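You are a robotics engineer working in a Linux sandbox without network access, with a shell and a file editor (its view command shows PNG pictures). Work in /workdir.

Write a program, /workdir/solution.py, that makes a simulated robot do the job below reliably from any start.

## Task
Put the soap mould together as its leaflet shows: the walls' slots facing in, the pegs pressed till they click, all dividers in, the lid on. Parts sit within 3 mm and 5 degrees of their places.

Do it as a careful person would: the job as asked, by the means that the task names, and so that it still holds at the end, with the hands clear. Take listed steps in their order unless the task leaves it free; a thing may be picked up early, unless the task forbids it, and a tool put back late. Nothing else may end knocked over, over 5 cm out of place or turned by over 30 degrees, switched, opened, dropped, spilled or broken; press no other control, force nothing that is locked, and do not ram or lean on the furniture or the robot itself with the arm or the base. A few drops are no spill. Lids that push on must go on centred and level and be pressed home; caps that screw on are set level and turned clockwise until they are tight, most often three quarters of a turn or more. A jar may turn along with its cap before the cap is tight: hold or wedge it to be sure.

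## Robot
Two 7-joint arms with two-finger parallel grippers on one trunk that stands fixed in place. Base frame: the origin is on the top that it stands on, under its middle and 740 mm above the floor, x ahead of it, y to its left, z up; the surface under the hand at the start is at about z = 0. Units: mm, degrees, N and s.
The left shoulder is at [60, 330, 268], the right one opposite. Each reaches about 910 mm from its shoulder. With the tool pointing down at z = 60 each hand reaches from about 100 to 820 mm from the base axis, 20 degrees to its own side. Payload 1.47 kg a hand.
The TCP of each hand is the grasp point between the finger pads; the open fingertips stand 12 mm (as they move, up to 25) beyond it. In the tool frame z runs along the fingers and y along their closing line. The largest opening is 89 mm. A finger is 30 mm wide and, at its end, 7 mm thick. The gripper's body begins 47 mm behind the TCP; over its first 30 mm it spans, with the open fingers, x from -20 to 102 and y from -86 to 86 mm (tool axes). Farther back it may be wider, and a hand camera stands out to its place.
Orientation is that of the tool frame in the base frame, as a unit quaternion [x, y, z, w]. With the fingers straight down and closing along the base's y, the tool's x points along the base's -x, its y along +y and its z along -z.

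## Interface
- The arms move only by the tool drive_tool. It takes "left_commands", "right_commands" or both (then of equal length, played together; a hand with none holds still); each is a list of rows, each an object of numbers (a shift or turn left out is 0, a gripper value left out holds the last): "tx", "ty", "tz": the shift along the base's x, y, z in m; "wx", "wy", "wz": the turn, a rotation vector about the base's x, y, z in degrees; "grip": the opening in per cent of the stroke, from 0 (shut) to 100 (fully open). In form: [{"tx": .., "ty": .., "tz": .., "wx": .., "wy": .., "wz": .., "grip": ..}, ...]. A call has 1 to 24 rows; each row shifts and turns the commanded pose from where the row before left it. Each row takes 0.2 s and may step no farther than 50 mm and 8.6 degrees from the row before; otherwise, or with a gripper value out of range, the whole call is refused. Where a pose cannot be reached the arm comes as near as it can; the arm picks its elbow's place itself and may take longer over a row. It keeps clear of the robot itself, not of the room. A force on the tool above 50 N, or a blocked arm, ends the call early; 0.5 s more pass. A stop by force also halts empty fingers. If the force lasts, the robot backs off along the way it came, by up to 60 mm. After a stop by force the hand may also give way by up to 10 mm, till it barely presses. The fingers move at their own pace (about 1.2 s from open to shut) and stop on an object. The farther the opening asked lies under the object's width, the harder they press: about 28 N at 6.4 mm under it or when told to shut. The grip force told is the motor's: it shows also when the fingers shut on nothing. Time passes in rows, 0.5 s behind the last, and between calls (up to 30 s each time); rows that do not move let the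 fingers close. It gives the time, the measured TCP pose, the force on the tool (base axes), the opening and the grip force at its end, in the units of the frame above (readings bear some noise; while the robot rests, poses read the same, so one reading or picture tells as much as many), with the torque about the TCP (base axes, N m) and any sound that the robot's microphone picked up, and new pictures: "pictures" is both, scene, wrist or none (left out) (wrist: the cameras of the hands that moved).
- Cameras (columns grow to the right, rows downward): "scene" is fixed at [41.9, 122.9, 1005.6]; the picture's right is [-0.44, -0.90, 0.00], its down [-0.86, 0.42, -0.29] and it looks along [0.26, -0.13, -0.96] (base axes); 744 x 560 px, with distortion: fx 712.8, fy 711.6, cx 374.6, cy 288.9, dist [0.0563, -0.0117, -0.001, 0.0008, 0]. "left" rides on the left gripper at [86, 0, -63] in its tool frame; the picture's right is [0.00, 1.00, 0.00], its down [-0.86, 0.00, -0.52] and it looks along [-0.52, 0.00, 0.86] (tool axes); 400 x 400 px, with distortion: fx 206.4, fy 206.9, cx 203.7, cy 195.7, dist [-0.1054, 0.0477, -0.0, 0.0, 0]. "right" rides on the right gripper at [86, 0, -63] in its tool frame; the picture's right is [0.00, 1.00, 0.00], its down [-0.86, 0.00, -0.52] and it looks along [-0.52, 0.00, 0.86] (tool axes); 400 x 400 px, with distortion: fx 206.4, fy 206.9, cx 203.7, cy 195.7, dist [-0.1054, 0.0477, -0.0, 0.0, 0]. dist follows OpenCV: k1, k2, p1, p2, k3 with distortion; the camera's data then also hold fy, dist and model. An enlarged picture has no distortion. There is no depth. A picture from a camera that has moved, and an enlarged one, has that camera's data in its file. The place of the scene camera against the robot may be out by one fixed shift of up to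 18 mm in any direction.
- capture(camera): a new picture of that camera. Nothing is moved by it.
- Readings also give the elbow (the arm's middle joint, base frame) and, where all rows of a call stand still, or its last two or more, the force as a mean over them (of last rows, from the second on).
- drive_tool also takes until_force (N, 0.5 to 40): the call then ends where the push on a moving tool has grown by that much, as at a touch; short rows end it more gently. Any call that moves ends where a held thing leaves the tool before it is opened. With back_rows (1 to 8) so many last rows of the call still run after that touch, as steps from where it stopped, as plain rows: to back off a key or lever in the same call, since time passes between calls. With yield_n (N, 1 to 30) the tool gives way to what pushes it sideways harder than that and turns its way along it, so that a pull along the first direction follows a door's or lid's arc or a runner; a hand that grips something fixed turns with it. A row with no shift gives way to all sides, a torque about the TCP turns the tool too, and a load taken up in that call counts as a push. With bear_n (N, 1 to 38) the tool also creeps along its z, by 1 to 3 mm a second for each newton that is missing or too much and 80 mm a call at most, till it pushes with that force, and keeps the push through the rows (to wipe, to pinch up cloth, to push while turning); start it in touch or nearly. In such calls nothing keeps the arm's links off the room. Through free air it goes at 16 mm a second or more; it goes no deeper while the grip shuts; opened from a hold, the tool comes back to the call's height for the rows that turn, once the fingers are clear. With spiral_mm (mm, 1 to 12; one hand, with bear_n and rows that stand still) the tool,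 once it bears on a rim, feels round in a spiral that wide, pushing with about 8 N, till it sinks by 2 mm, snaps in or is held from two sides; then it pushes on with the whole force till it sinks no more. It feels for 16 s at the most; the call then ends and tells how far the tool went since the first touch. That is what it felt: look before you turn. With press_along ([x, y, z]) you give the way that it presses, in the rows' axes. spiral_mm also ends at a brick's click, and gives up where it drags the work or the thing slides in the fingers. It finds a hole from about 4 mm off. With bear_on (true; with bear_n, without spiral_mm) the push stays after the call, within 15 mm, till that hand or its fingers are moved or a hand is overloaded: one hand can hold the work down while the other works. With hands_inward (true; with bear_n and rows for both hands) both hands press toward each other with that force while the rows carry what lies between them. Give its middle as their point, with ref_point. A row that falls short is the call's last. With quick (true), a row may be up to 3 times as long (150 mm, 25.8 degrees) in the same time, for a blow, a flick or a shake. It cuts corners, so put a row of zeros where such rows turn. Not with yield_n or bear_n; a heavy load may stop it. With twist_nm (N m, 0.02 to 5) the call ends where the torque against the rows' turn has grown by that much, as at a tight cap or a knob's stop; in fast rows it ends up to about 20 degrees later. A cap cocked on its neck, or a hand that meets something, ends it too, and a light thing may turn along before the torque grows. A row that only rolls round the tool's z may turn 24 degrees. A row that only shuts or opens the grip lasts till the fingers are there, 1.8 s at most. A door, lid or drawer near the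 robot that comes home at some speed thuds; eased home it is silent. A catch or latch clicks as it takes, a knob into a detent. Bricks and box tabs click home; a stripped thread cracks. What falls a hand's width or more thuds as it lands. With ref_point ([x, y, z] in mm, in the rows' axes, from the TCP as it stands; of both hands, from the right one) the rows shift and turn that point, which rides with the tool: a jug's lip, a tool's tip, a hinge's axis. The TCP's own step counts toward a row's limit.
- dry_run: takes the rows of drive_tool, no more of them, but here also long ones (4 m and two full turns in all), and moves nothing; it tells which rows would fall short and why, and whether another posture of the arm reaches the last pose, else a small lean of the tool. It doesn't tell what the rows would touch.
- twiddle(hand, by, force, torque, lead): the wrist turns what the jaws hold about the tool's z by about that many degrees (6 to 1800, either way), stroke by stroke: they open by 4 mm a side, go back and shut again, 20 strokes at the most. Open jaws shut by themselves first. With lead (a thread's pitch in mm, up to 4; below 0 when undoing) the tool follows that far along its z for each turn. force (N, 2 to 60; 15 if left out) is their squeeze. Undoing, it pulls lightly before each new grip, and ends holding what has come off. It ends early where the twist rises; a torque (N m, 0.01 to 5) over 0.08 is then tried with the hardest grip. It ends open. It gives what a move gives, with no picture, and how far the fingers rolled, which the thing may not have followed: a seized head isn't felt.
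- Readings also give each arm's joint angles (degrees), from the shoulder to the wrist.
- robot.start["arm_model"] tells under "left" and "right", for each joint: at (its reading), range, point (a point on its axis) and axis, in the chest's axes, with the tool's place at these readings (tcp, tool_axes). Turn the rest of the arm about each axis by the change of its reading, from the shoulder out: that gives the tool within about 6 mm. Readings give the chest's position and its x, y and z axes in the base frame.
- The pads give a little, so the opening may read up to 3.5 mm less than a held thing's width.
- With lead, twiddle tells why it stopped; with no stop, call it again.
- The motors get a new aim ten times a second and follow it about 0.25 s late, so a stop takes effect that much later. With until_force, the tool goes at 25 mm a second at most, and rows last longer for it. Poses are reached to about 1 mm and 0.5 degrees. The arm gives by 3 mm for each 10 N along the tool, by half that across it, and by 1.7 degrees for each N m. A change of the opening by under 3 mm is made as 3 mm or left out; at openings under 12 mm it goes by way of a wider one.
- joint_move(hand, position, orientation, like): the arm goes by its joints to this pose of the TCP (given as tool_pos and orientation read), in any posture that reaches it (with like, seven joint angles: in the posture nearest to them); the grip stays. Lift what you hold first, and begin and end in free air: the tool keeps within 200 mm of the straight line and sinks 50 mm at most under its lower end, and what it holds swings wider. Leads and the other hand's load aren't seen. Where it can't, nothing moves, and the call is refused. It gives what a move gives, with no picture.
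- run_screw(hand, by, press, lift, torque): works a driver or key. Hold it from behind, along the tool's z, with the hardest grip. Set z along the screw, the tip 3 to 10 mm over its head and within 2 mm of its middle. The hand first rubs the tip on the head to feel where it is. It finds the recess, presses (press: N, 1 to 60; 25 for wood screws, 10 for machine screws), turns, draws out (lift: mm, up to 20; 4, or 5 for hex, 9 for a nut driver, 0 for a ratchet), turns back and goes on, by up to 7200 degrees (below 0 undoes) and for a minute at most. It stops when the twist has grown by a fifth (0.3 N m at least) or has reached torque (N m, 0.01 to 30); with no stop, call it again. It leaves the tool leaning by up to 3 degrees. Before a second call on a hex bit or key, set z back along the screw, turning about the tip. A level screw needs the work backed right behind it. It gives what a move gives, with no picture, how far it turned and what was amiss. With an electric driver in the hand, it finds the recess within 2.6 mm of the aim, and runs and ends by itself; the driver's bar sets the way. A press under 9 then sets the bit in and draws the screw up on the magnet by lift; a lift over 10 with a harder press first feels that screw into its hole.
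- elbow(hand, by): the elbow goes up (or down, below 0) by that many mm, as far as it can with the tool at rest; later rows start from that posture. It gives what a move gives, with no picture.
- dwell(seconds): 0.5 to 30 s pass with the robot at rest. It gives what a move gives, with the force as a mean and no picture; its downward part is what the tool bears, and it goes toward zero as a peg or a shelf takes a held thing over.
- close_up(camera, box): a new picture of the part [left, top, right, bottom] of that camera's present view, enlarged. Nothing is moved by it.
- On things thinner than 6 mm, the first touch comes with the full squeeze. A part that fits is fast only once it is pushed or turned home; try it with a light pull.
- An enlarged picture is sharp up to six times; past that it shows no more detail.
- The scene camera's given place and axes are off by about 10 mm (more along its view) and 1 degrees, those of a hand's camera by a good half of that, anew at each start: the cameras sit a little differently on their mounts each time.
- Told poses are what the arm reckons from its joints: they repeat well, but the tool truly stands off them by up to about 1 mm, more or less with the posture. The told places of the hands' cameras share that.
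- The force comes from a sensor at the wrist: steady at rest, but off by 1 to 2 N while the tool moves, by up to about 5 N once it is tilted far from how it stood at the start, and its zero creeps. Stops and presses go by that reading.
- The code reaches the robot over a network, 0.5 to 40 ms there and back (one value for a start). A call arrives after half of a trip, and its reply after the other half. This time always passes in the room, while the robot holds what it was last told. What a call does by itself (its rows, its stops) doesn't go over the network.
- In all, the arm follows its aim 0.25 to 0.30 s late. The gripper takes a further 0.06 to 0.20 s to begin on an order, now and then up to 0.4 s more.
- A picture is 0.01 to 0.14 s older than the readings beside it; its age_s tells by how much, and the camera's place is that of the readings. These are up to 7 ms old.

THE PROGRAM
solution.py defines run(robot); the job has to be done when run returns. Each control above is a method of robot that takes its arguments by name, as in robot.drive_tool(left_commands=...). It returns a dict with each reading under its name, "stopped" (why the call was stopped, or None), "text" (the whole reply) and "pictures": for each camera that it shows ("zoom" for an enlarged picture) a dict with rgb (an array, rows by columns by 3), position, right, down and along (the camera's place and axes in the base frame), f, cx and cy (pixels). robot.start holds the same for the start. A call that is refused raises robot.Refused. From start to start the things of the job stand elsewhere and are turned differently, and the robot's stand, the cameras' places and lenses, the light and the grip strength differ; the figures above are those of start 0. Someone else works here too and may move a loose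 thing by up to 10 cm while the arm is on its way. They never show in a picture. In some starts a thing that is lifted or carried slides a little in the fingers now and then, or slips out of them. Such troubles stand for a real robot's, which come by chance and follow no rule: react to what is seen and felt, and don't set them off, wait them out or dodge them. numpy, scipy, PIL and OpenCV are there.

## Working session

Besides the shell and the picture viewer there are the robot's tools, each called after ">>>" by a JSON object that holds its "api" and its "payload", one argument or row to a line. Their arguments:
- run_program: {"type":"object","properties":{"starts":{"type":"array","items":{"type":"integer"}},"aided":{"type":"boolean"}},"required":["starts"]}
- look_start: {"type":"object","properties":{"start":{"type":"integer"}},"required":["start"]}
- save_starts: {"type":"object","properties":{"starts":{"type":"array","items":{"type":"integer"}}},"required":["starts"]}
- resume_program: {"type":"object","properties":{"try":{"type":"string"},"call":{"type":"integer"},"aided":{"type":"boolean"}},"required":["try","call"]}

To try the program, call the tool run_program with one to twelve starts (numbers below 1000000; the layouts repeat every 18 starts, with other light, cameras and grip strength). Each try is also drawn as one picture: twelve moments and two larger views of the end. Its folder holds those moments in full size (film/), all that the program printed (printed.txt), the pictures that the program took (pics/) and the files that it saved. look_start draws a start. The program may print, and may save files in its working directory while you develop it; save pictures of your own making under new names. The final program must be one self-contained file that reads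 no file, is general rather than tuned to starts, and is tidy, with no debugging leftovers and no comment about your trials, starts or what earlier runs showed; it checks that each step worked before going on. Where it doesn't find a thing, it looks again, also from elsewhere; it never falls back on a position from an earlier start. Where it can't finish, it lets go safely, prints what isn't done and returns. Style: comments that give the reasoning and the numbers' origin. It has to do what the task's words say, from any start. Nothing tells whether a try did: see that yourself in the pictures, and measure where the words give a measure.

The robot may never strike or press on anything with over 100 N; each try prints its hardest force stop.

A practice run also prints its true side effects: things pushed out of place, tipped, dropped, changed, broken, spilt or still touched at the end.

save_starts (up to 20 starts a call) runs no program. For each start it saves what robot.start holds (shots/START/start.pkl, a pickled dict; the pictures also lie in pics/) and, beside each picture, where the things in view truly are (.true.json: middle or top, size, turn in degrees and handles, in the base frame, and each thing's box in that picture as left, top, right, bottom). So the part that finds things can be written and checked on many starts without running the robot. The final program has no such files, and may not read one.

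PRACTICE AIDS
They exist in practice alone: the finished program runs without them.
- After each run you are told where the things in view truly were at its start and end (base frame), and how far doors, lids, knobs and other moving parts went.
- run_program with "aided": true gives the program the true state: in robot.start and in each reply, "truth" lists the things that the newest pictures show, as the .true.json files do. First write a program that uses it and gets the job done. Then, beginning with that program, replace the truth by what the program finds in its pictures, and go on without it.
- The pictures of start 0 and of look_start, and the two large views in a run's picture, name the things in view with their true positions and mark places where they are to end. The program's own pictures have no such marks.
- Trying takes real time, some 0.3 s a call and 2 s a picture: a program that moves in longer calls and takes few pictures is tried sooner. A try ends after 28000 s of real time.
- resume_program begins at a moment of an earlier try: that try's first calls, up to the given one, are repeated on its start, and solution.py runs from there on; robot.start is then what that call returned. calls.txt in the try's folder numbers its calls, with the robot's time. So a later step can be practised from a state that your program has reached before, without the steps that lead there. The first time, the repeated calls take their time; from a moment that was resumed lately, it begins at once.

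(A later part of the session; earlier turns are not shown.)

```bash
cd /workdir; cat src/_head.txt src/a_geom.py src/b_parts.py src/d_kin.py src/e_arm.py
```

```text
"""Put the soap mould together in the leaflet's order: two side walls, two end walls, four pegs,
the long divider, three short dividers and the lid.

Everything is found with the hand cameras, by matching the parts' known edges to enlarged
pictures. A part is taken from above; one that lies flat is passed to the other hand, which gets
it by its top. It is lined up over its seat from pictures that show both the part and the mould,
lowered by touch and checked by sight. After a setback the table is looked over anew.
"""
import contextlib
import copy
import functools
import itertools

import cv2
import numpy as np
from scipy.optimize import least_squares
from scipy.spatial.transform import Rotation

# ---------------------------------------------------------------------------
# Rigid geometry. A pose is a 4 x 4 matrix; lengths are in mm, angles in degrees.
# ---------------------------------------------------------------------------

EX, EY, EZ = np.eye(3)


def shift(x=0.0, y=0.0, z=0.0):
    pose = np.eye(4)
    pose[:3, 3] = x, y, z
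    return pose


def turn(axis, degrees):
    pose = np.eye(4)
    pose[:3, :3] = cv2.Rodrigues(np.radians(degrees) * np.asarray(axis, float))[0]
    return pose


def frame(x, y, z, origin):
    pose = np.eye(4)
    pose[:3] = np.column_stack([x, y, z, origin])
    return pose


def inv(pose):
    back = np.eye(4)
    back[:3, :3] = pose[:3, :3].T
    back[:3, 3] = -pose[:3, :3].T @ pose[:3, 3]
    return back


def apply(pose, points):
    return np.asarray(points, float) @ pose[:3, :3].T + pose[:3, 3]


def unit(vectors):
    return vectors / np.maximum(np.linalg.norm(vectors, axis=-1, keepdims=True), 1e-9)


def length(vector):
    return float(np.linalg.norm(vector))


def rotvec(matrix):
    return Rotation.from_matrix(matrix[:3, :3]).as_rotvec(degrees=True)


def yaw_of(pose):
    return float(np.degrees(np.arctan2(pose[1, 0], pose[0, 0])))


def tilt_of(pose):
    return float(np.degrees(np.arccos(np.clip(pose[2, 2], -1, 1))))


def between(start, end):
    """Shift and rotation vector, both in base axes, that lead from one pose to another."""
    return end[:3, 3] - start[:3, 3], rotvec(end[:3, :3] @ start[:3, :3].T)


def moved(pose, by=(0, 0, 0), spin=(0, 0, 0)):
    """The pose shifted along, and turned in place about, the base's axes."""
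    result = turn(spin, 1.0) @ pose
    result[:3, 3] = pose[:3, 3] + by
    return result


def apart(one, other):
    """Distance and angle between two poses."""
    by, spin = between(one, other)
    return length(by), length(spin)


def box(x, y, z):
    """Lower and upper corner; a single number stands for a span of that much to either side."""
    return np.array([sorted(s) if np.ndim(s) else (-s, s) for s in (x, y, z)], float).T


def box_corners(boxes):
    return boxes[:, list(itertools.product((0, 1), repeat=3)), [0, 1, 2]].reshape(-1, 3)


def box_distance(points, boxes):
    """Distance of each point from the nearest box; below 0 inside one."""
    x, y, z = (np.maximum(boxes[:, 0, k, None] - points[:, k], points[:, k] - boxes[:, 1, k, None])
               for k in range(3))
    outside = np.sqrt(sum(np.maximum(out, 0) ** 2 for out in (x, y, z)))
    return (outside + np.minimum(np.maximum(np.maximum(x, y), z), 0)).min(0)


def ray_hits(points, eye, boxes, margin):
    """Which points have one of the boxes (grown by margin) between them and the eye."""
    way = eye - points
    way = 1.0 / np.where(np.abs(way) < 1e-9, 1e-9, way)
    near, far = np.zeros((len(points), len(boxes))), np.ones((len(points), len(boxes)))
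    for axis in range(3):
        a = (boxes[:, 0, axis] - margin - points[:, axis, None]) * way[:, axis, None]
        b = (boxes[:, 1, axis] + margin - points[:, axis, None]) * way[:, axis, None]
        near = np.maximum(near, np.minimum(a, b))
        far = np.minimum(far, np.maximum(a, b))
    return (near < far).any(1)


class Shape:
    """A union of boxes with round holes (x, y, z of the mouth, radius), sampled along its edges."""

    red = False

    def __init__(self, boxes, holes=(), step=3.0):
        self.boxes = np.array(boxes)
        self.low, self.high = self.boxes[:, 0].min(0), self.boxes[:, 1].max(0)
        self.middle = (self.low + self.high) / 2
        self.corners = box_corners(np.array([[self.low, self.high]]))
        self.core = np.array([low + (high - low) * (share, 0.5, 0.5) for low, high in self.boxes
                              for share in (0.1, 0.3, 0.5, 0.7, 0.9)])
        points, ways = self._box_edges(step)
        angle = np.linspace(0, 2 * np.pi, 16, endpoint=False)
        ring = np.column_stack([np.cos(angle), np.sin(angle), 0 * angle])
        for *mouth, radius in holes:
            points.append(mouth + radius * ring)
            ways.append(np.cross(EZ, ring))
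        self.points, self.ways = np.vstack(points), np.vstack(ways)

    def _box_edges(self, step):
        """A line where two face planes meet is an edge if 1 or 3 of its quadrants are solid."""
        planes = [np.unique(self.boxes[:, :, axis]) for axis in range(3)]
        points, ways = [], []
        for axis in range(3):
            stations = []
            for a, b in zip(planes[axis], planes[axis][1:]):
                count = max(int(round((b - a) / step)), 2 * (b - a > step))
                stations.extend(a + (b - a) * (np.arange(count) + 0.5) / max(count, 1))
            grid = [stations if k == axis else planes[k] for k in range(3)]
            trial = np.stack(np.meshgrid(*grid), -1).reshape(-1, 3)
            u, v = np.delete(np.eye(3), axis, 0) * 0.02
            solid = sum(box_distance(trial + i * u + j * v, self.boxes) < 0
                        for i in (-1, 1) for j in (-1, 1))
            points.append(trial[solid % 2 == 1])
            ways.append(np.tile(np.eye(3)[axis], (len(points[-1]), 1)))
        return points, ways

    def edges(self, eye):
        """Points and directions of the edges that an eye (in the shape's frame) sees."""
        seen = ~ray_hits(self.points, eye, self.boxes, -0.02)
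        return self.points[seen], self.ways[seen]

    def joined(self, other, pose):
        """This shape with another one fixed to it, square to its axes."""
        whole = copy.copy(self)
        whole.boxes = np.vstack([self.boxes, np.sort(apply(pose, other.boxes), axis=1)])
        whole.corners = box_corners(np.array([[self.low, whole.boxes[:, 1].max(0)]]))
        if not other.red:
            whole.points = np.vstack([self.points, apply(pose, other.points)])
            whole.ways = np.vstack([self.ways, other.ways @ pose[:3, :3].T])
        return whole


class Thing:
    """A shape at a pose."""

    def __init__(self, shape, pose):
        self.shape, self.pose = shape, pose

    @property
    def solid(self):
        return self.shape.boxes, self.pose

    @property
    def points(self):
        return apply(self.pose, self.shape.points)

    @property
    def middle(self):
        return apply(self.pose, self.shape.middle)

    def distance(self, points):
        return box_distance(apply(inv(self.pose), points), self.shape.boxes)


def clearance(boxes, pose, things, far=30.0):
    """The least distance between the boxes and the things, counted up to `far`. Two solids are
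    nearest at an edge of one of them, so the things' edges and the boxes' corners suffice."""
    corners, back = apply(pose, box_corners(boxes)), inv(pose)
    low, high, nearest = corners.min(0) - far, corners.max(0) + far, far
    for thing in things:
        hull = apply(thing.pose, thing.shape.corners)
        if (hull.min(0) < high).all() and (hull.max(0) > low).all():
            points = thing.points
            points = apply(back, points[((points > low) & (points < high)).all(1)])
            nearest = min(thing.distance(corners).min(),
                          box_distance(points, boxes).min(initial=nearest))
    return float(nearest)
from a_geom import *
# ---------------------------------------------------------------------------
# The kit, as measured in close-up pictures. A part's frame has x along its length and z up
# as it sits in the mould, with the origin in its underside. A wall's slots face its +y.
# ---------------------------------------------------------------------------

BOTH = (-1, 1)
CROSSINGS = (-44, 0, 44)  # where the short dividers cross the mould
PEG_HEAD, PEG_SHANK, PEG_SHOULDER, PEG_TOP = 8.0, 4.0, 22.0, 49.0  # two radii, two heights


def teeth(half, cuts, width, y, z):
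    """The boxes that remain of a bar along x when gaps of this width are cut into it."""
    ends = [-half] + [cut + s * width / 2 for cut in cuts for s in BOTH] + [half]
    return [box(x, y, z) for x in zip(ends[::2], ends[1::2])]


class PegShape(Shape):
    """A round peg, tip at the origin. Only its outline against the background is matched."""

    red = True
    heights = (0.0, 3.0, PEG_SHOULDER - 0.01, PEG_SHOULDER, PEG_TOP - 3.0, PEG_TOP)
    radii = (2.6, 3.9, 3.9, 7.85, 7.85, 6.3)

    def __init__(self):
        super().__init__([box(PEG_SHANK, PEG_SHANK, (0, PEG_SHOULDER)),
                          box(PEG_HEAD, PEG_HEAD / 2, (PEG_SHOULDER, PEG_TOP)),
                          box(PEG_HEAD / 2, PEG_HEAD, (PEG_SHOULDER, PEG_TOP))])
        self.core = np.outer(np.linspace(PEG_SHOULDER + 4, PEG_TOP - 4, 5), EZ)

    def radius(self, z):
        return np.interp(z, self.heights, self.radii, left=0, right=0)

    def edges(self, eye):
        toward = unit(eye * [1, 1, 0] + 1e-6 * EX)
        flank = np.cross(EZ, toward)
        z = np.r_[np.arange(4.0, 21.0, 2.0), np.arange(23.5, 47.0, 2.0)][:, None]
        points = [z * EZ + s * self.radius(z) * flank for s in BOTH]
        ways = [np.tile(EZ, (2 * len(z), 1))]
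        for k in (0, 3, 4, 5):
            angle = np.linspace(0, 2 * np.pi, 8 if k == 0 else 28, endpoint=False)[:, None]
            ring = np.cos(angle) * toward + np.sin(angle) * flank
            points.append(self.heights[k] * EZ + self.radii[k] * ring)
            ways.append(np.cross(EZ, ring))
        points, ways = np.vstack(points), np.vstack(ways)
        # A point is on the outline if its line of sight nowhere runs through the peg.
        sight = points[:, None] + unit(eye - points)[:, None] * np.arange(-36.0, 36.0)[:, None]
        inside = np.hypot(sight[..., 0], sight[..., 1]) < self.radius(sight[..., 2]) - 0.3
        return points[~inside.any(1)], ways[~inside.any(1)]


PLATE_TOP, LINER_TOP, WALL_TOP = 16.0, 24.0, 62.0
PEG_HOLES = [(a * 115, s * 26) for a in BOTH for s in BOTH]
BASE = Shape([box(132, 80, (0, PLATE_TOP)), box(85.5, 51.5, (0, LINER_TOP))]
             + [box(70, (s * 64.5, s * 76), (0, LINER_TOP)) for s in BOTH]
             + [box((a * 112.5, a * 122), (s * 49, s * 67), (0, LINER_TOP))
                for a in BOTH for s in BOTH],
             holes=[(x, y, PLATE_TOP, 4.4) for x, y in PEG_HOLES])
SIDE = Shape([box(112, 6, (0, 8)), box(112, (-6, 3), (0, 23)), box(85.5, (-6, 3), (0, 46))]
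             + teeth(112, CROSSINGS, 5, 6, (0, 23)) + teeth(85.5, CROSSINGS, 5, 6, (0, 46))
             + [box((s * 98.5, s * 112), 6, (0, 46)) for s in BOTH])
END = Shape([box(78, (-6, 3), (23, 46)), box(51.5, (-6, 3), (0, 46)), box(51.5, 6, (0, 8)),
             box(44, (-37, 0), (0, 10))]
            + teeth(78, [0], 5, 6, (23, 46)) + teeth(51.5, [0], 5, 6, (0, 46))
            + [box((s * 64.5, s * 78), 6, (0, 46)) for s in BOTH],
            holes=[(s * 26, -23, 10, 4.8) for s in BOTH])
LONG = Shape([box(88.5, 2, (0, 15))] + teeth(88.5, CROSSINGS, 5, 2, (0, 31)))
SHORT = Shape([box(54.5, 2, (16, 31))] + teeth(54.5, [0], 5, 2, (0, 31)))
LID = Shape([box(85, 51, (0, 6)), box(98, 60, (6, 14)), box(35, 8, (6, 34))])
PEG = PegShape()

TRAY_TOP, HOLDER_TOP = 9.0, 35.0  # the rack and the parts board are equally thick
HOLDER_HOLES = [(88, -125 + 41 * k) for k in range(4)]
BOARD = Shape([box(113, 145, (0, TRAY_TOP)), box((72, 104), (-143, 16), (0, HOLDER_TOP))],
              holes=[(x, y, HOLDER_TOP, 4.4) for x, y in HOLDER_HOLES])
RACK_ROWS = ((-110, 6), (-60, 6), (-12, 2), (30, 2), (72, 2), (114, 2))  # y, half a part's width
RACK = Shape([box(118, 131, (0, TRAY_TOP))]
             + [box((a * 19, a * 31), (y + s * (half + 0.5), y + s * (half + 4.5)), (0, 20))
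                for y, half in RACK_ROWS for a in BOTH for s in BOTH])
LEAFLET = Shape([box(210, (0, 2), (0, 320))], step=6.0)
LEAFLET_LEAN = -35

# What is always there: the table, the two arms' columns and the camera post between them.
TABLE = Thing(Shape([box(2000, 2000, (-100, 0))], step=1000.0), np.eye(4))
POSTS = Thing(Shape([box((-60, 75), 50, (0, 130)), box(30, 30, (0, 900))]
                    + [box((60 - a, 60 + a), (y - b, y + b), (0, top))
                       for y in (-330, 330)
                       for a, b, top in ((48, 25, 330), (25, 48, 330), (38, 38, 330),
                                         (64, 30, 14), (30, 64, 14), (52, 52, 14))], step=10.0),
              np.eye(4))

# ---------------------------------------------------------------------------
# The gripper, in the tool frame.
# ---------------------------------------------------------------------------

STROKE = 89.0
DOWN = turn(EX, 180)  # fingers down, camera toward +x
CAMERA = shift(86.2, 0, -63.3) @ turn(EY, -31.05) @ turn(EZ, 90)
# The body, the camera on its bracket, the box on the back and the wrist.
HAND_BODY = np.array([box(35, 53, (-160, -47)), box((35, 102), 15, (-120, -47)),
                      box((-58, -35), 20, (-120, -80)), box(50, 50, (-320, -160))])


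def fingertip(opening):
    """How far the tips stand beyond the TCP: they swing on 55 mm links, from 12 to 25 mm."""
    return float(np.sqrt(55.0 ** 2 - (opening / 2 - 9.0) ** 2) - 30.0)


def finger_boxes(opening):
    half, tip = opening / 2, fingertip(opening)
    return np.array([box(15, (s * half, s * min(half + thick, 86)), z) for s in BOTH
                     for thick, z in ((7, (tip - 10, tip)), (14, (tip - 40, tip - 10)),
                                      (28, (tip - 56, tip - 40)), (52, (-90, tip - 56)))])


def gripper_boxes(opening):
    return np.vstack([finger_boxes(opening), HAND_BODY])


# ---------------------------------------------------------------------------
# The leaflet's steps: where each part goes, how it may lie about and how it can be gripped.
# ---------------------------------------------------------------------------


LEANS = (0, -15, 15, -30, 30)  # near its own column an arm gets there only with a leaning hand


class Grip:
    """The tool's pose in a part's frame. The fingertips pass through `tips` with their middle
    `aside` of it, and lean about that point. Only a grip from the top can seat the part."""

    def __init__(self, tips, approach, closing, width, cost, lean=0, aside=(0, 0, 0)):
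        upright = frame(np.cross(closing, approach), closing, approach,
                        aside - fingertip(width) * approach)
        self.pose = shift(*tips) @ turn(closing, lean) @ upright
        self.width, self.cost, self.from_top = width, cost + abs(lean) / 15, approach[2] < 0
< truncated lines 348-388 >
...arance(HAND_BODY, grip.pose, [Thing(shape, np.eye(4))]) > 8]
        self.twins = [turn(EZ, 360 * k / turns) for k in range(turns)]
        self.attitudes = [turn(EX, angle) for angle in lies]


KINDS = [
    Kind("side wall", SIDE, [turn(EZ, a) @ shift(0, -58, PLATE_TOP) for a in (0, 180)],
         entry=8, short=3.5, turns=1, lies=(0, 90),
         grips=top_grips((0, -22, 22, -44, 44, -66, 66), (20, 32), 12)
         + flat_grips((0, -22, 22, -44, 44, -66, 66), (4, -3), 46)),
    Kind("end wall", END, [turn(EZ, a) @ shift(0, -92, PLATE_TOP) for a in (90, -90)],
         entry=46, short=5, turns=1, lies=(0, -90, 131),
         grips=top_grips((0, -16, 16, -32, 32), (20, 30), 12) + flat_grips((0, -34, 34), (-1,), 46)
         + [Grip((x, -20, 5), EY, s * EZ, 10, 0, False) for x in (-34, 34) for s in BOTH]),
    # A peg runs freely through the wall's foot and is tight for its last 12 to 15 mm.
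    Kind("peg", PEG, [shift(x, y, 4.4) for x, y in PEG_HOLES],
         entry=22, short=16, turns=24, lies=(90, 180),
         grips=STANDING_PEG_GRIPS + LYING_PEG_GRIPS),
    Kind("long divider", LONG, [shift(z=LINER_TOP)],
         entry=38, short=11, turns=2, lies=(0, 90),
         grips=top_grips((0, 22, 44), (14,), 4) + flat_grips((22, 66), (1.5,), 31)),
    # The short dividers are held beside their middle, where the long one crosses.
    Kind("short divider", SHORT, [shift(x, 0, LINER_TOP) @ turn(EZ, 90) for x in CROSSINGS],
         entry=38, short=11, turns=2, lies=(0, 90),
         grips=top_grips((21,), (14,), 4) + flat_grips((0, 18, 36), (1.5,), 31)),
    Kind("lid", LID, [shift(z=WALL_TOP - 6)],
         entry=6, short=3, turns=2, lies=(0,), grips=top_grips((0,), (18, 22), 16)),
]
from a_geom import *
# ---------------------------------------------------------------------------
# Arm kinematics, used to choose among grips and postures before anything moves.
# ---------------------------------------------------------------------------

SWEEP_STEPS = np.array([3, 3, 4, 3, 6, 5, 10])  # turn of each joint that moves the hand some 25 mm


class Kinematics:
    def __init__(self, model, chest):
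        self.zero = np.array(model["at"])
        spare = np.array([5, 3, 5, 0.5, 5, 3, 6])  # degrees kept free for the small moves
        self.low, self.high = np.array(model["range"]).T + [spare, -spare]
        self.pivots = apply(chest, model["point"])
        self.axes = unit(np.array(model["axis"]) @ chest[:3, :3].T)
        self.tool = chest @ frame(*model["tool_axes"], model["tcp"])
        self.shoulder = self.pivots[0]

    def forward(self, joints):
        """The tool's pose, and each joint's pivot and axis."""
        chain, pivots, axes = np.eye(4), [], []
        for pivot, axis, angle in zip(self.pivots, self.axes, joints - self.zero):
            pivots.append(apply(chain, pivot))
            axes.append(chain[:3, :3] @ axis)
            link = turn(axis, angle)
            link[:3, 3] = pivot - link[:3, :3] @ pivot
            chain = chain @ link
        return chain @ self.tool, np.array(pivots), np.array(axes)

    def skeleton(self, joints):
        """Points along the arm, from the shoulder to the wrist."""
        pivots = self.forward(joints)[1][[0, 3, 4, 6]]
        return np.linspace(pivots[:-1], pivots[1:], 6).reshape(-1, 3)

    def posture(self, goal, liked_roll=0.0):
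        """Joint angles that reach the goal, or None. The elbow points up; only close to the
        arm's column, where it cannot bend far enough, it swings out to one side."""
        wrist = goal[:3, 3] - 250 * goal[:3, 2] - self.shoulder
        heading = np.degrees(np.arctan2(wrist[1], wrist[0])) * np.sign(self.axes[0, 2])
        for roll in (liked_roll, 35.0, -35.0, 60.0, -60.0):
            joints = np.array([heading, -30.0, roll, 130.0, 0.0, 80.0, 0.0])
            tool, _, axes = self.forward(joints)
            joints[6] = between(tool, goal)[1] @ axes[6]
            joints = self.follow(joints, goal)
            if joints is None or ((joints > self.low) & (joints < self.high)).all():
                return joints
        return None

    def follow(self, joints, goal):
        """From these angles to the goal by damped least squares; the upper arm's roll stays."""
        for _ in range(30):
            tool, pivots, axes = self.forward(joints)
            by, spin = between(tool, goal)
            if length(by) < 0.5 and length(spin) < 0.2:
                middle = (self.low + self.high) / 2
                return (joints - middle + 180) % 360 - 180 + middle
            # One degree counts as 4 mm.
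            jacobian = np.vstack([np.radians(np.cross(axes, tool[:3, 3] - pivots)).T, 4 * axes.T])
            jacobian[:, 2] = 0
            step = jacobian.T @ np.linalg.solve(jacobian @ jacobian.T + 0.05 * np.eye(6),
                                                np.r_[by, 4 * spin])
            joints = joints + step * min(1.0, 20 / np.abs(step).max())
        return None
from c_vision import *
from d_kin import *
# ---------------------------------------------------------------------------
# One arm with its gripper and camera.
# ---------------------------------------------------------------------------


class Trouble(Exception):
    """A step did not work out; the caller looks again and retries."""


class OutOfReach(Trouble):
    """The robot would not go to a pose, most often to keep clear of itself."""


class Arm:
    def __init__(self, robot, side, readings):
        self.robot, self.side, self.readings = robot, side, readings
        self.sign = 1 if side == "left" else -1
        chest = frame(*readings["chest axes"], readings["chest position"])
        self.model = Kinematics(readings["arm_model"][side], chest)
        self.mount = np.eye(4)  # the camera's true pose in its told frame
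        self.lens = View(readings["pictures"][side], self.mount)
        self.aim = self.pose  # the commanded pose, from which drive_tool's rows go on
        self.load = None      # the held part, with its pose in the tool frame
        self.width = 0.0      # its width between the fingers
        self.refused = []     # poses that the robot would not go to
        self.reply = {}
        # Out to its own side with the elbow over the column, it leaves the table to the other arm.
        self.parking = shift(380, 600 * self.sign, 330) @ DOWN
        self.parked_skeleton = self.model.skeleton(self.model.posture(self.parking))
        # Postures in the open, between the columns and the leaflet, for going round either.
        self.hubs = [self.model.posture(shift(x, y * self.sign, 260) @ DOWN)
                     for x, y in ((350, 330), (280, 150), (340, 480))]

    def read(self, name):
        return np.array(self.readings[f"{self.side}_{name}"], float)

    @property
    def pose(self):
        axes = Rotation.from_quat(self.read("orientation")).as_matrix()
        return frame(*axes.T, self.read("tool_pos"))

    @property
    def opening(self):
        return float(self.read("opening"))

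    def grips(self, width):
        """Whether the fingers rest on something that wide; their pads give by up to 3.5 mm."""
        return max(width - 4.5, 1.5) < self.opening < width + 2

    @property
    def held(self):
        """The held part, with its pose in the base frame."""
        return self.load and Thing(self.load.shape, self.pose @ self.load.pose)

    def contact(self):
        """The middle of where the held part lies on the pads, in the tool frame."""
        pads = np.array([(x, 0, fingertip(self.width) - z) for x in range(-14, 15, 2) for z in range(30)])
        gaps = self.load.distance(pads)
        return pads[gaps <= max(gaps.min(), 0)].mean(0)

    def outward(self, point):
        """The direction from the shoulder to the point, as an angle."""
        x, y, _ = point - self.model.shoulder
        return float(np.degrees(np.arctan2(y, x)))

    def call(self, control, **arguments):
        self.reply = getattr(self.robot, control)(**arguments)
        self.readings.update(self.reply)
        return self.reply["stopped"]

    def rows(self, goals, stride):
        """Rows that lead from the aim through the goals in straight lines."""
        rows = []
        for start, end in zip([self.aim] + goals, goals):
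            by, spin = between(start, end)
            count = int(np.ceil(max(length(by) / stride, length(spin) / 8.0, 1.0) - 1e-6))
            values = (np.r_[by / 1000, spin] / count).tolist()
            rows += [dict(zip(("tx", "ty", "tz", "wx", "wy", "wz"), values))] * count
        return rows

    def drive(self, goal, stride=30.0, **options):
        """Go straight to the goal at `stride` mm a row. Returns why the move stopped, or None."""
        rows, (by, spin) = self.rows([goal], stride), between(self.aim, goal)
        for first in range(0, len(rows), 24):
            commands = {f"{self.side}_commands": rows[first:first + 24]}
            stopped = self.call("drive_tool", **commands, **options)
            if stopped:  # after a touch the aim stays on the line, as far along as the tool got
                share = np.clip(between(self.aim, self.pose)[0] @ by / max(by @ by, 1.0), 0, 1)
                self.aim = self.pose if "measured" in stopped else moved(self.aim, share * by, share * spin)
                return stopped
        self.aim = goal
        return None

    def move(self, goal, stride=30.0):
        """Go through free air."""
        stopped = self.drive(goal, stride)
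        if "out of reach" in self.reply["text"] and apart(self.pose, goal)[0] > 6:
            self.aim = self.pose
            raise OutOfReach(f"the {self.side} arm falls short")
        if stopped:
            raise Trouble(f"the {self.side} hand did not get through: {stopped}")
        if apart(self.pose, goal)[0] > 2.5:  # a search leaves the aim a little off
            self.aim = self.pose

    def feel(self, goal, stride=2.0):
        """Go slowly until the goal or a touch. The sensor errs by up to 2 N while moving."""
        return self.drive(goal, stride, until_force=3.5)

    def press(self, height, force):
        """Press down in steps till the tool is at this height or pushes with this force (after a
        click, with 10 N at most), then ease off. Returns whether it clicked.

        The arm gives by 0.5 mm a newton and swerves outward by a quarter of that. This would jam
        a part in its guides, so each step also goes inward and gives way to the side force."""
        inward, clicked, last = -turn(EZ, self.outward(self.pose[:3, 3]))[:3, 0], False, self.pose[2, 3]
        for _ in range(25):
            push, sunk, last = self.read("ft_force"), last - self.pose[2, 3], self.pose[2, 3]
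            note("    step", self.pose[:3, 3], push, extra(self))
            if last < height or push[2] > force:
                break
            step = np.clip(0.5 * (force - push[2]) + 0.5, 1.0, 3.5)
            aside = 0.25 * ((step - sunk) * inward + push * (1, 1, 0))
            self.drive(moved(self.aim, aside - step * EZ), stride=1.5)
            if any(word in self.reply["text"].partition("heard:")[2] for word in ("snap", "click")):
                clicked, force = True, min(force, 10.0)
        self.drive(moved(self.aim, between(self.aim, self.pose)[0]))
        return clicked

    def search(self, radius):
        """Bear on the rim under the held part and feel round for the way in."""
        self.call("drive_tool", **{f"{self.side}_commands": [{"tz": 0.0}] * 4}, bear_n=7.0,
                  press_along=[0, 0, -1], spiral_mm=radius)
        self.aim = self.pose

    def can_drive(self, *goals):
        reply = self.robot.dry_run(**{f"{self.side}_commands": self.rows(list(goals), 25.0)})
        return "fall short" not in reply["text"]

    def jump(self, goal, joints):
        """Go to the pose by the joints, in the posture nearest to these angles; free air only.
        A wide swing that the robot refuses is made in halves."""
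        try:
            stopped = self.call("joint_move", hand=self.side, position=goal[:3, 3].tolist(),
                                orientation=Rotation.from_matrix(goal[:3, :3]).as_quat().tolist(),
                                like=joints.tolist())
        except self.robot.Refused as refusal:
            halfway = (self.read("joint angles") + joints) / 2
            if np.abs(joints - halfway).max() < 15:
                raise OutOfReach(f"the {self.side} arm cannot get there: {refusal}") from None
            self.jump(self.model.forward(halfway)[0], halfway)
            self.jump(goal, joints)
            return
        self.aim = self.pose if stopped else goal
        if stopped:
            raise Trouble(f"the {self.side} arm stopped on its way: {stopped}")

    def grip(self, opening):
        if abs(opening - self.opening) > 1:
            row = {"grip": float(np.clip(100 * opening / STROKE, 0, 100))}
            self.call("drive_tool", **{f"{self.side}_commands": [row]})

    def let_go(self, opening):
        self.grip(opening)
        self.load = None

    def picture(self, window, *hands):
        """The window (left, top, right, bottom) of the camera's view, enlarged."""
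        reply = self.robot.close_up(camera=self.side, box=[int(v) for v in window])
        blockers = [(gripper_boxes(hand.opening), hand.pose) for hand in hands]
        return View(reply["pictures"]["zoom"], self.mount, [(finger_boxes(self.opening), self.pose), *blockers])

    def cover(self, points, grain, *hands):
        """Enlarged pictures, of about `grain` mm a pixel, of those points that are in view.
        `hands` are other arms that show in them."""
        local = apply(inv(self.pose @ CAMERA @ self.mount), points)
        pixels = self.lens.pixels(local)
        seen = self.lens.shows(pixels) & (local[:, 2] > 20)
        if not seen.any():
            return []
        pixels, width = pixels[seen], self.lens.size.min()
        scale = self.lens.focal[0] / np.median(local[seen, 2])
        side = np.clip(grain * scale, 1 / 6, 1) * width
        low = np.maximum(pixels.min(0) - 0.1 * side, 0)
        span = np.minimum(pixels.max(0) + 0.1 * side, self.lens.size) - low
        pitch = span / np.ceil(span / side)
        cells = np.unique(np.floor((pixels - low) / pitch), axis=0)
        corners = np.clip(low + (cells + 0.5) * pitch - side / 2, 0, self.lens.size - side)
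        return [self.picture([*corner, *(corner + side)], *hands) for corner in corners]


def viewpoint(eye, target, yaw):
    """The tool pose that puts the camera at `eye` and the target in the middle of what the
    fingers leave free (12 degrees off the tool's axis). The camera stands out toward `yaw`."""
    sight = unit(np.subtract(target, eye, dtype=float))
    sideways = unit(np.cross(sight, turn(EZ, yaw)[:3, 0]))
    gaze = frame(np.cross(sideways, sight), sideways, sight, eye)
    return gaze @ turn(EY, 12) @ shift(*-CAMERA[:3, 3])
```

```bash
cd /workdir; sed -n 135,182p src/b_parts.py; cat src/f_scene.py
```

```text
        self.pose = shift(*tips) @ turn(closing, lean) @ upright
        self.width, self.cost, self.from_top = width, cost + abs(lean) / 15, approach[2] < 0


def top_grips(xs, heights, width):
    """Grips across a part at these places and fingertip heights, each listed best first."""
    return [Grip((x, 0, z), -EZ, s * EY, width, (abs(x) - xs[0]) / 20 + (z - heights[0]) / 6, lean)
            for x in xs for z in heights for s in BOTH for lean in LEANS]


def flat_grips(xs, depths, height):
    """Grips by the upper and lower edge of a part that lies on one of its faces."""
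    return [Grip((x, face * depth, height / 2), face * EY, s * EZ, height,
                 abs(x) / 25 + (depths[0] - depth) / 2, lean, face * s * np.sign(lean) * 11 * EX)
            for x in xs for depth in depths for face in BOTH for s in BOTH for lean in LEANS]


# A hand that leans over the end wall has the peg near its fingers' edge, to stay off that wall.
STANDING_PEG_GRIPS = [
    Grip((0, 0, z), -EZ, s * EY, 2 * PEG_HEAD, (z - 31) / 6, lean, -s * np.sign(lean) * 7 * EX)
    for z in (31, 36.5, 39) for s in BOTH for lean in LEANS[:3]]
# A lying peg is taken by the lower 11 mm of its head, which leaves the rest to the other hand.
# Where the fingers have no room for that, it is taken elsewhere on the head or by its two
# ends, and laid down in the open first.
LYING_PEG_GRIPS = (
    [Grip((0, depth, z), EY, s * EX, 2 * PEG_HEAD, (5 - depth) / 2, lean, aside * EZ)
     for z, aside in ((27, -9), (34, 0), (42, 9)) for depth in (5, 3) for s in BOTH
     for lean in LEANS]
    + [Grip((0, 5, PEG_TOP / 2), EY, s * EZ, PEG_TOP, 0.5 + abs(aside) / 15, lean, aside * EX)
       for aside in (0, -6, 6, -11, 11) for s in BOTH for lean in LEANS])


class Kind:
    """A kind of part.

    seats: its places in the base's frame. entry: the height above the seat at which it meets
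    its guides. short: the height below which it is past any rim that it could stand on. turns: how
    many turns about its z leave it the same. lies: the angles about its x at which it can rest."""

    def __init__(self, name, shape, seats, entry, short, turns, lies, grips):
        self.name, self.shape, self.seats, self.entry, self.short = name, shape, seats, entry, short
        self.grips = [grip for grip in grips
                      if clearance(HAND_BODY, grip.pose, [Thing(shape, np.eye(4))]) > 8]
        self.twins = [turn(EZ, 360 * k / turns) for k in range(turns)]
        self.attitudes = [turn(EX, angle) for angle in lies]


KINDS = [
from c2_search import *
# ---------------------------------------------------------------------------
# What is known to be on the table.
# ---------------------------------------------------------------------------

AREA = ((40, -700), (760, 700))  # the part of the table that the arms reach well
SURE = 0.55                      # support from which a fit is taken for the real thing
ROUGH = (4, 4, 4, 5, 3, 2)       # slack of a guess from the area search
ROUGH_PEG = (4, 4, 4, 0.1, 10, 12)
ROUGH_LEVEL = (4, 4, 1, 0.2, 0.2, 1.5)  # the same for a thing that stands flat on the table


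def best_of(fits):
    return max(fits, key=lambda fit: fit.evidence)


def ranked(guesses):
    return [pose for _, pose in sorted(guesses, key=lambda guess: -guess[0])]


def levelled(pose):
    return shift(*pose[:2, 3]) @ turn(EZ, yaw_of(pose))


def fit_part(shape, pose, views, solids):
    """A side wall's outline is the same from both faces, so it is tried with its slots on either."""
    fit = Fit(shape, pose, views, solids, ROUGH_PEG if shape is PEG else ROUGH)
    if shape is not SIDE:
        return fit
    return best_of([fit, Fit(shape, fit.pose @ turn(EZ, 180), views, solids, ROUGH, search=False)])


def flat_guesses(kind, volume):
    """Poses of a part that rests on the table or on a tray: the best of each attitude in turn."""
    lists = [ranked(guess for floor in (0, TRAY_TOP)
                    for guess in volume.guesses(kind.shape, resting(kind.shape, attitude, floor), 30))
             for attitude in kind.attitudes]
    return [pose for poses in zip(*lists) for pose in poses]


def leaning_guesses(kind, volume):
    """Poses of a part rolled to any angle, with its ends at any heights that the kit offers."""
    shape, found = kind.shape, []
    span = (shape.high - shape.low).max()
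    rolled = ([turn(EY, 90)] if shape is PEG
              else [turn(EX, roll) for roll in range(0, 360 if shape is END else 181, 18)])
    for attitude, rise, floor in itertools.product(rolled, range(-60, 61, 12),
                                                   (0, TRAY_TOP, 18, 25, 40, 55, WALL_TOP)):
        if abs(rise) < span and floor + abs(rise) <= WALL_TOP + 10:
            pitched = turn(EY, np.degrees(np.arcsin(rise / span))) @ attitude
            found += volume.guesses(shape, resting(shape, pitched, floor), 2, quick=True)
    return ranked(found)


def find_leaflet(views):
    """The leaflet faces the robot. Being white, it is bluer just inside its rim than outside."""
    rim = LEAFLET.points[LEAFLET.points[:, 1] == 0][::7]
    inward = -12 * np.trunc((rim - LEAFLET.middle) / (LEAFLET.high - LEAFLET.middle)) * (1, 0, 1)
    places = np.array([(x, y, 0) for x in range(400, 820, 12) for y in range(-450, 460, 12)])
    best = (-np.inf, None)
    for yaw in range(-122, -57, 4):
        rest = turn(EZ, yaw) @ resting(LEAFLET, turn(EX, LEAFLET_LEAN), 0)
        score = np.zeros(len(places))
        for view in views:
            blue, shown = [], True
            for points in (rim + inward, rim - inward):
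                points = (places[:, None] + apply(rest, points)).reshape(-1, 3)
                pixels = view.pixels(apply(inv(view.pose), points))
                shown = shown & view.shows(pixels)
                columns, rows = np.clip(pixels, 0, view.size - 1).astype(int).T
                blue.append(view.rgb[rows, columns, 2].astype(int))
            score += (np.clip(blue[0] - blue[1], -40, 40) * shown).reshape(len(places), -1).sum(1)
        if score.max() > best[0]:
            best = (score.max(), moved(rest, places[score.argmax()]))
    return Fit(LEAFLET, best[1], views, [], (8, 8, 1, 1, 0.2, 3))


class Scene:
    def __init__(self):
        self.mould = None  # the base with all that is built on it
        self.built = []    # (kind, number of its seat)
        self.stands = []   # rack, parts board and leaflet
        self.loose = []

    def things(self, *without):
        known = [TABLE, POSTS, self.mould, *self.stands, *self.loose]
        return [thing for thing in known if thing and thing not in without]

    def solids(self, *without):
        return [thing.solid for thing in self.things(TABLE, *without)]

    def free_seats(self, kind):
        return [k for k in range(len(kind.seats)) if (kind, k) not in self.built]

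    def parts(self, kind):
        return [thing for thing in self.loose if thing.shape is kind.shape]

    def missing(self, kind):
        return len(self.free_seats(kind)) - len(self.parts(kind))

    def nearest_seat(self, kind, pose):
        """How far a part stands at most beside and above the nearest free seat, and its number."""
        core, corners, options = kind.shape.core, kind.shape.corners, []
        for number, twin in itertools.product(self.free_seats(kind), kind.twins):
            off = inv(self.mould.pose @ kind.seats[number] @ twin) @ pose
            options.append((np.hypot(*(apply(off, core) - core).T[:2]).max(),
                            np.abs(apply(off, corners) - corners)[:, 2].max(), number))
        return min(options)

    def build(self, kind, number, thing):
        self.loose.remove(thing)
        self.built.append((kind, number))
        self.mould.shape = self.mould.shape.joined(kind.shape, kind.seats[number])

    def sight_mould(self, volume, views, heights=(0,)):
        """The mould's best fit anywhere in the volume. Its two ends look alike as long as what
        is built on it is symmetric; then they keep their names."""
        shape = self.mould.shape if self.mould else BASE
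        guesses = [guess for z in heights for guess in volume.guesses(shape, shift(z=z), 4)]
        fit = best_of(Fit(shape, pose, views, [], (4, 4, 6, 1, 1, 1.5)) for pose in ranked(guesses)[:5])
        if not self.mould or fit.pose[:3, 0] @ self.mould.pose[:3, 0] > 0:
            return fit
        turned = Fit(shape, fit.pose @ turn(EZ, 180), views, [], ROUGH_LEVEL, search=False)
        return turned if turned.support > fit.support - 0.03 else fit

    def recognise(self, views, overviews):
        """Find everything anew, in enlarged and in wide pictures of the whole area."""
        volume = EdgeVolume(views, AREA)
        mould = self.sight_mould(volume, views)
        if mould.support > SURE:
            self.mould.pose = levelled(mould.pose)
        former, self.stands, self.loose = self.loose, [find_leaflet(overviews)], []
        for shape in (RACK, BOARD):
            self.stands.append(best_of(
                Fit(shape, pose @ turn(EZ, angle), views, self.solids(), ROUGH_LEVEL)
                for _, pose in volume.guesses(shape, np.eye(4), 1) for angle in (0, 180)))
        former += [Thing(PEG, self.stands[-1].pose @ shift(x, y, HOLDER_TOP - PEG_SHOULDER))
                   for x, y in HOLDER_HOLES]
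        for red in (False, True):
            volume = EdgeVolume(views, AREA, red) if red else volume
            self.find_parts({kind: [thing.pose for thing in former if thing.shape is kind.shape]
                             + flat_guesses(kind, volume)
                             for kind in KINDS if kind.shape.red == red and self.missing(kind)}, views)

    def hunt(self, kind, place, views):
        """Search around a place for a part that leans or lies on other things. If all of its
        kind seem found, the least sure of them has to hold its own against the new guesses."""
        rivals = sorted(self.parts(kind), key=lambda fit: fit.support)[:not self.missing(kind)]
        self.loose = [thing for thing in self.loose if thing not in rivals]
        volume = EdgeVolume(views, place[:2] + [[-140], [140]], kind.shape.red, self.things(TABLE, POSTS))
        self.find_parts({kind: [thing.pose for thing in rivals] + leaning_guesses(kind, volume)},
                        views, spare=25)

    def taken(self, shape, pose):
        """Whether a part there would be under the leaflet, whose drawings and stand resemble
        parts, or inside something known. Over what it rests on, 3 mm allow for a poor height."""
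        core, leaflet = apply(pose, shape.core), inv(self.stands[0].pose)
        covered = ray_hits(apply(leaflet, core), apply(leaflet, core[0] + 5000 * EZ), LEAFLET.boxes, 2.0)
        inside = ([thing.distance(core + 3 * EZ) < 0 for thing in self.things()]
                  + [thing.distance(core) < 1.5 for thing in self.loose])
        return covered.mean() > 0.6 or np.mean(inside, axis=1).max() > 0.15

    def find_parts(self, guesses, views, spare=3):
        """Fit each kind's first guesses, accept the best fit of all, replace the fits that
        overlap it by the next guesses, and so on."""
        fits = {kind: [] for kind in guesses}
        while True:
            for kind, queue in guesses.items():
                shape, count = kind.shape, self.missing(kind)
                fits[kind] = [fit for fit in fits[kind] if count and not self.taken(shape, fit.pose)]
                while count and queue and len(fits[kind]) < (count + spare) * len(kind.attitudes):
                    pose = queue.pop(0)
                    if not self.taken(shape, pose):
                        fit = fit_part(shape, pose, views, self.solids())
                        fits[kind] += [] if self.taken(shape, fit.pose) else [fit]
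            good = [(fit, kind) for kind in fits for fit in fits[kind] if fit.support > SURE]
            if not good:
                return
            fit, kind = max(good, key=lambda pair: pair[0].evidence)
            self.loose.append(fit)
            fits[kind].remove(fit)
```

```bash
cd /workdir; cat src/g_plan.py
```

```text
from e_arm import *
from f_scene import *
# ---------------------------------------------------------------------------
# Planning: which hand takes a part how, and along which way. Nothing moves here.
# Costs are rough marks of awkwardness; one mark is a lean of 15 degrees.
# ---------------------------------------------------------------------------

HOVER = 65.0         # the fingers stand this far off for the last look at a part
CARRY = WALL_TOP + 26  # height of a carried part's underside
PASSING, LAYING_DOWN = 2.0, 6.0  # costs of passing a part to the other hand, and of a detour


def lean_of(tool):
    return 180.0 - tilt_of(tool)


def at_height(pose, height):
    return moved(pose, EZ * (height - pose[2, 3]))


def raised(pose, height):
    return at_height(pose, max(height, pose[2, 3]))


@functools.cache
def hand_shape(opening):
    return Shape(gripper_boxes(opening), step=6.0)


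def finger_room(tool, width, things):
    """The opening with most room on both sides of the fingers, and that room. The fingertips
    may come close to what lies under them, so the tool is tried 3 mm short of its place."""
    rooms = [(min(gap, clearance(gripper_boxes(width + 2 * gap), tool @ shift(z=-3), things, 8.0)),
              width + 2 * gap) for gap in (7.0, 4.5, 3.0)]
    most = max(rooms)[0]
    return next(pair for pair in rooms if pair[0] > most - 0.3)


def crampedness(room):
    return 1.5 * max(4.5 - room, 0) if room > 0.8 else np.inf


class Pick:
    """A way to take a part; `twin` is the turn of the part that the grip refers to."""

    def __init__(self, arm, thing, twin, grip, opening):
        self.arm, self.thing, self.twin, self.grip, self.opening = arm, thing, twin, grip, opening

    @property
    def tool(self):
        return self.thing.pose @ self.twin @ self.grip.pose


class Planner:
    def __init__(self, scene, arms):
        self.scene, self.arms = scene, arms
        self.failed = []  # (arm, tool pose) of the grips that did not work
        self.sequel = functools.cache(self.sequel)  # cleared whenever something has moved

    def other(self, arm):
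        return self.arms[arm is self.arms[0]]

    def strain(self, arm, *poses):
        """The cost of reaching these poses: far out or round, tightly folded, or with the elbow back
        or aside, is worse. The robot keeps the middle lines of its arms 180 to 220 mm apart."""
        costs = []
        for pose in poses:
            joints = arm.model.posture(pose)
            if joints is None or any(np.less(apart(pose, bad), (30, 12)).all() for bad in arm.refused):
                return np.inf
            gaps = arm.model.skeleton(joints)[:, None] - self.other(arm).parked_skeleton
            gap = np.linalg.norm(gaps, axis=2).min()
            if gap < 195:
                return np.inf
            reach = length((pose[:3, 3] - arm.model.shoulder)[:2])
            swing, lift, roll, fold, *_, wrist = joints
            costs.append(max(abs(swing) - 85, 0) / 15 + max(-lift - 55, 0) / 15 + abs(roll) / 45
                         + max(fold - 172, 0) / 10 + abs(wrist) / 300 + max(230 - gap, 0) / 20
                         + reach / 1000 + max(reach - 550, 0) / 60)
        return max(costs)

    def room(self, arm, tool, things):
        """How clear the hand and what it holds would be of the things."""
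        room = clearance(gripper_boxes(arm.opening), tool, things)
        if arm.load:
            room = clearance(arm.load.shape.boxes, tool @ arm.load.pose, things, max(room, 0))
        return room

    def obstacles(self, arm):
        other = self.other(arm)
        return self.scene.things() + [Thing(hand_shape(30), other.pose)] + [other.held] * bool(other.load)

    def route(self, arm, goal, onward):
        """A pose to rise to, and the (pose, joints) to go through by the joints from there. The arm
        arrives in a posture from which it can go straight on to the pose `onward`.

        The lowest clear way is taken. Where the hand or a long part would swing into something,
        the wrist makes its whole turn at one place along the way, or else at a hub off the way."""
        things, best, ahead = self.obstacles(arm), (4.0, None), arm.model.posture(onward)
        roll = 0.0 if ahead is None else np.clip(ahead[2], -30, 30)  # the robot adds what is lacking
        for detour, height in itertools.product((False, True), (0, 120, 160, 220, 300, 380)):
            start, end = raised(arm.aim, height), raised(goal, height)
            first, last = arm.model.follow(arm.read("joint angles"), start), arm.model.posture(end, roll)
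            if first is None or last is None:
                continue
            for place in arm.hubs if detour else (None, (first + last) / 2, last, first):
                stops = [] if place is None else [np.r_[place[:6], ends[6]] for ends in (first, last)]
                room = 30.0
                for a, b in zip([first] + stops, stops + [last]):
                    for joints in np.linspace(a, b, int(np.abs((b - a) / SWEEP_STEPS).max()) + 2):
                        if room > best[0]:
                            room = min(room, self.room(arm, arm.model.forward(joints)[0], things))
                if room > best[0]:
                    way = [(arm.model.forward(joints)[0], joints) for joints in stops]
                    best = (room, (start, way + [(end, last)]))
                if best[0] > 18:
                    return best[1]
        if not best[1]:
            raise OutOfReach(f"the {arm.side} hand has no clear way")
        return best[1]

    def lookout(self, arm, eyes, target):
        """A clear tool pose for looking at the target from the first of the eyes that allows one."""
        for eye in eyes:
            poses = [viewpoint(eye, target, arm.outward(target) + yaw)
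                     for yaw in (0, -60, 60, -120, 120)]
            for pose in sorted(poses, key=lambda tool: max(lean_of(tool), 28)):
                if self.strain(arm, pose) < 1.6 and self.room(arm, pose, self.scene.things()) > 25:
                    return pose
        return None

    def seating(self, arm, kind, load, width):
        """The cost, number and pose (in the base's frame) of the best seat for a part held so.
        The seat guides the hand, so the fingers need less room here than elsewhere."""
        options = []
        for number in self.scene.free_seats(kind):
            for twin in kind.twins[::max(len(kind.twins) // 4, 1)]:
                seat = kind.seats[number] @ twin
                tool = self.scene.mould.pose @ seat @ inv(load)
                cost = crampedness(finger_room(tool, width, self.scene.things())[0] + 1.5)
                if kind.shape is PEG:  # the camera should see the hole, not the wall before it
                    cost += 2 * ((seat @ inv(load))[0, 0] * seat[0, 3] < -50)
                if cost < np.inf:
                    cost += self.strain(arm, tool, moved(tool, EZ * (CARRY - seat[2, 3])))
                options.append((cost, number, seat))
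        return min(options, key=lambda option: option[0])

    def pressing(self, seat, near):
        """The arm and the tool pose whose shut fingertips rest on a peg that is home. They keep a
        little away from the end wall. The `near` arm is preferred."""
        end = turn(EZ, 0 if seat[0, 3] > 0 else 180)
        top, options = self.scene.mould.pose @ shift(*seat[:3, 3]) @ end @ shift(3, 0, PEG_TOP), []
        for arm, lean, yaw in itertools.product(self.arms, (0, 12), (0, 180)):
            tool = top @ turn(EY, -lean) @ turn(EZ, yaw) @ DOWN @ shift(z=-fingertip(0))
            cost = self.strain(arm, tool, moved(tool, HOVER * EZ)) + lean / 15 + yaw / 90
            options.append((cost + (arm is not near), arm, tool))
        return min(options, key=lambda option: option[0])[1:]

    def passing(self, giver, kind, load, width):
        """The cost, the part's pose in the air and the other hand's grip (its twin and itself)
        for passing on a part held so. The two hands lean toward each other."""
        taker, giving = self.other(giver), inv(load)
        hand = [Thing(hand_shape(width), giving)]
        options = []
        for grip in kind.grips:
            if not grip.from_top or lean_of(grip.pose) > (16 if kind.shape is PEG else 1):
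                continue
            cost = grip.cost + self.sequel(taker, kind, grip)
            for twin in kind.twins[::max(len(kind.twins) // 4, 1)]:
                taking = twin @ grip.pose
                room = clearance(finger_boxes(grip.width + 14), taking, hand, 8.0)
                if cost < np.inf and room > 2.5 and clearance(HAND_BODY, taking, hand, 8.0) > 5:
                    parallel = abs(taking[:3, 1] @ giving[:3, 1])  # crossed grips square it up
                    options.append((cost + parallel + (8 - room) / 8, twin, grip))
        places = sorted(((x, y, 150) for x in (330, 400) for y in range(-240, 241, 80)),
                        key=lambda place: abs(place[1] - 200 * giver.sign) / 10
                        - min(self.scene.mould.distance([np.multiply(place, (1, 1, 0))])[0], 90))
        for cost, twin, grip in sorted(options, key=lambda option: option[0])[:6]:
            taking = twin @ grip.pose
            up, across = (unit(-giving[:3, 2] - taking[:3, 2]),
                          unit(taking[:3, 2] - giving[:3, 2]) * giver.sign)
            attitude = inv(frame(np.cross(across, up), across, up, kind.shape.middle))
            for limit, place, yaw in itertools.product((1.1, 3.0), places[:6], (0, -30, 30)):
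                pose = shift(*place) @ turn(EZ, yaw) @ attitude
                tools = [pose @ giving, pose @ taking]
                if (min(clearance(gripper_boxes(60), tool, self.scene.things()) for tool in tools) > 20
                        and clearance(kind.shape.boxes, pose, self.scene.things()) > 20
                        and all(self.strain(arm, tool, tool @ shift(z=-100)) < limit
                                for arm, tool in zip((giver, taker), tools))):
                    return cost, pose, twin, grip
        return np.inf, None, None, None

    def laying_down(self, arm, source):
        """The tool pose that lays the held part on the table, in the open and in both arms' reach,
        or else back at the pose `source`, where it was taken from."""
        held, things = arm.held, self.scene.things(TABLE)
        axes = level_axes(held.shape, held.pose)
        attitude = inv(axes) @ held.pose
        attitude[:3, 3] = 0
        if held.shape is PEG and attitude[0, 2] > 0:  # tip outward, as the camera will be
            attitude = turn(EZ, 180) @ attitude
        spots = np.array([(x, y, 10.0) for x in range(160, 600, 20) for y in range(-420, 421, 20)])
        space = np.min([thing.distance(spots) for thing in things], axis=0)
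        own, others = (np.hypot(*(spots - who.model.shoulder).T[:2]) for who in (arm, self.other(arm)))
        cost = (np.abs(own - 330) / 5 + np.maximum(others - 580, 0) / 6
                + np.linalg.norm(spots - held.middle, axis=1) / 20
                - np.minimum(space, length(held.shape.high - held.shape.low) / 2 + 35))
        for limit, k, yaw in itertools.product((1.3, 3.0), np.argsort(cost)[:60], (0, -45, 45, -90, 90, 180)):
            heading = arm.outward(spots[k]) + yaw
            pose = shift(*spots[k, :2]) @ turn(EZ, heading) @ resting(held.shape, attitude, 0)
            tool = pose @ inv(arm.load.pose)
            if self.room(arm, tool, things) > 15 and self.strain(arm, tool, moved(tool, 90 * EZ)) < limit:
                return tool
        return source @ inv(arm.load.pose)

    def sequel(self, arm, kind, grip):
        """The cost of getting a part from this grip into its seat."""
        plan = self.seating if grip.from_top else self.passing
        return plan(arm, kind, inv(grip.pose), grip.width)[0]

    def pick(self, kind, things, bound=25.0):
        """The best way to take one of these parts, or None if each costs more than `bound`."""
        options = []
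        for thing, twin, grip in itertools.product(things, kind.twins, kind.grips):
            lean = lean_of(thing.pose @ twin @ grip.pose)
            if lean < 48:
                options.append((grip.cost + lean / 15 + PASSING * (not grip.from_top), thing, twin, grip))
        best = None
        for cost, thing, twin, grip in sorted(options, key=lambda option: option[0]):
            if cost >= bound:
                break
            tool = thing.pose @ twin @ grip.pose
            room, opening = finger_room(tool, grip.width, self.scene.things(thing))
            for arm in self.arms:
                total = cost + crampedness(room) + sum(
                    3 for who, pose in self.failed if who is arm and max(apart(pose, tool)) < 8)
                if total < bound:
                    total += self.strain(arm, tool, tool @ shift(z=-HOVER), moved(tool, CARRY * EZ))
                if total < bound:
                    total += min(self.sequel(arm, kind, grip) / 4, LAYING_DOWN)
                if total < bound:
                    best, bound = Pick(arm, thing, twin, grip, opening), total - 0.1
        note("  plan", round(bound, 1))
        return best

    def sliding(self, kind, thing):
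        """For a part that the fingers cannot get at: the arm, the tool pose and the shift that
        draw it to where they can. It trails the fingertips, so these go ahead of its middle."""
        things, axes = self.scene.things(thing, TABLE), level_axes(thing.shape, thing.pose)
        half = np.abs(apply(inv(axes), thing.points)).max(0)
        for distance, angle in itertools.product((40, 80, 140), range(0, 360, 90)):
            way, here = (axes @ turn(EZ, angle))[:3, 0], thing.pose
            if any(clearance(thing.shape.boxes, moved(here, step * way + 2 * EZ), things, 2.0) < -1
                   for step in range(10, distance + 1, 10)):
                continue
            thing.pose = moved(here, distance * way)
            pick, thing.pose = self.pick(kind, [thing], 8.0), here
            options = []
            for arm, lead, lean, yaw in itertools.product(
                    self.arms if pick else [], (0, 0.35, 0.7), (0, 20, 35), (0, 90, -90)):
                tips = axes[:3, 3] + lead * half[angle // 90 % 2] * way + half[2] * EZ
                tool = (shift(*tips) @ turn(EZ, arm.outward(tips)) @ turn(EY, lean) @ turn(EZ, yaw)
                        @ DOWN @ shift(z=-fingertip(0)))
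                tools = [moved(tool, share * distance * way + 6 * EZ) for share in (0, 0.5, 1)]
                if min(clearance(gripper_boxes(0), pose, things) for pose in tools) > 4:
                    cost = self.strain(arm, *tools, moved(tool, HOVER * EZ))
                    options.append((cost + lean / 15, arm, tool, distance * way))
            if any(option[0] < np.inf for option in options):
                return min(options, key=lambda option: option[0])[1:]
        raise Trouble("the fingers have no room to take it")
```

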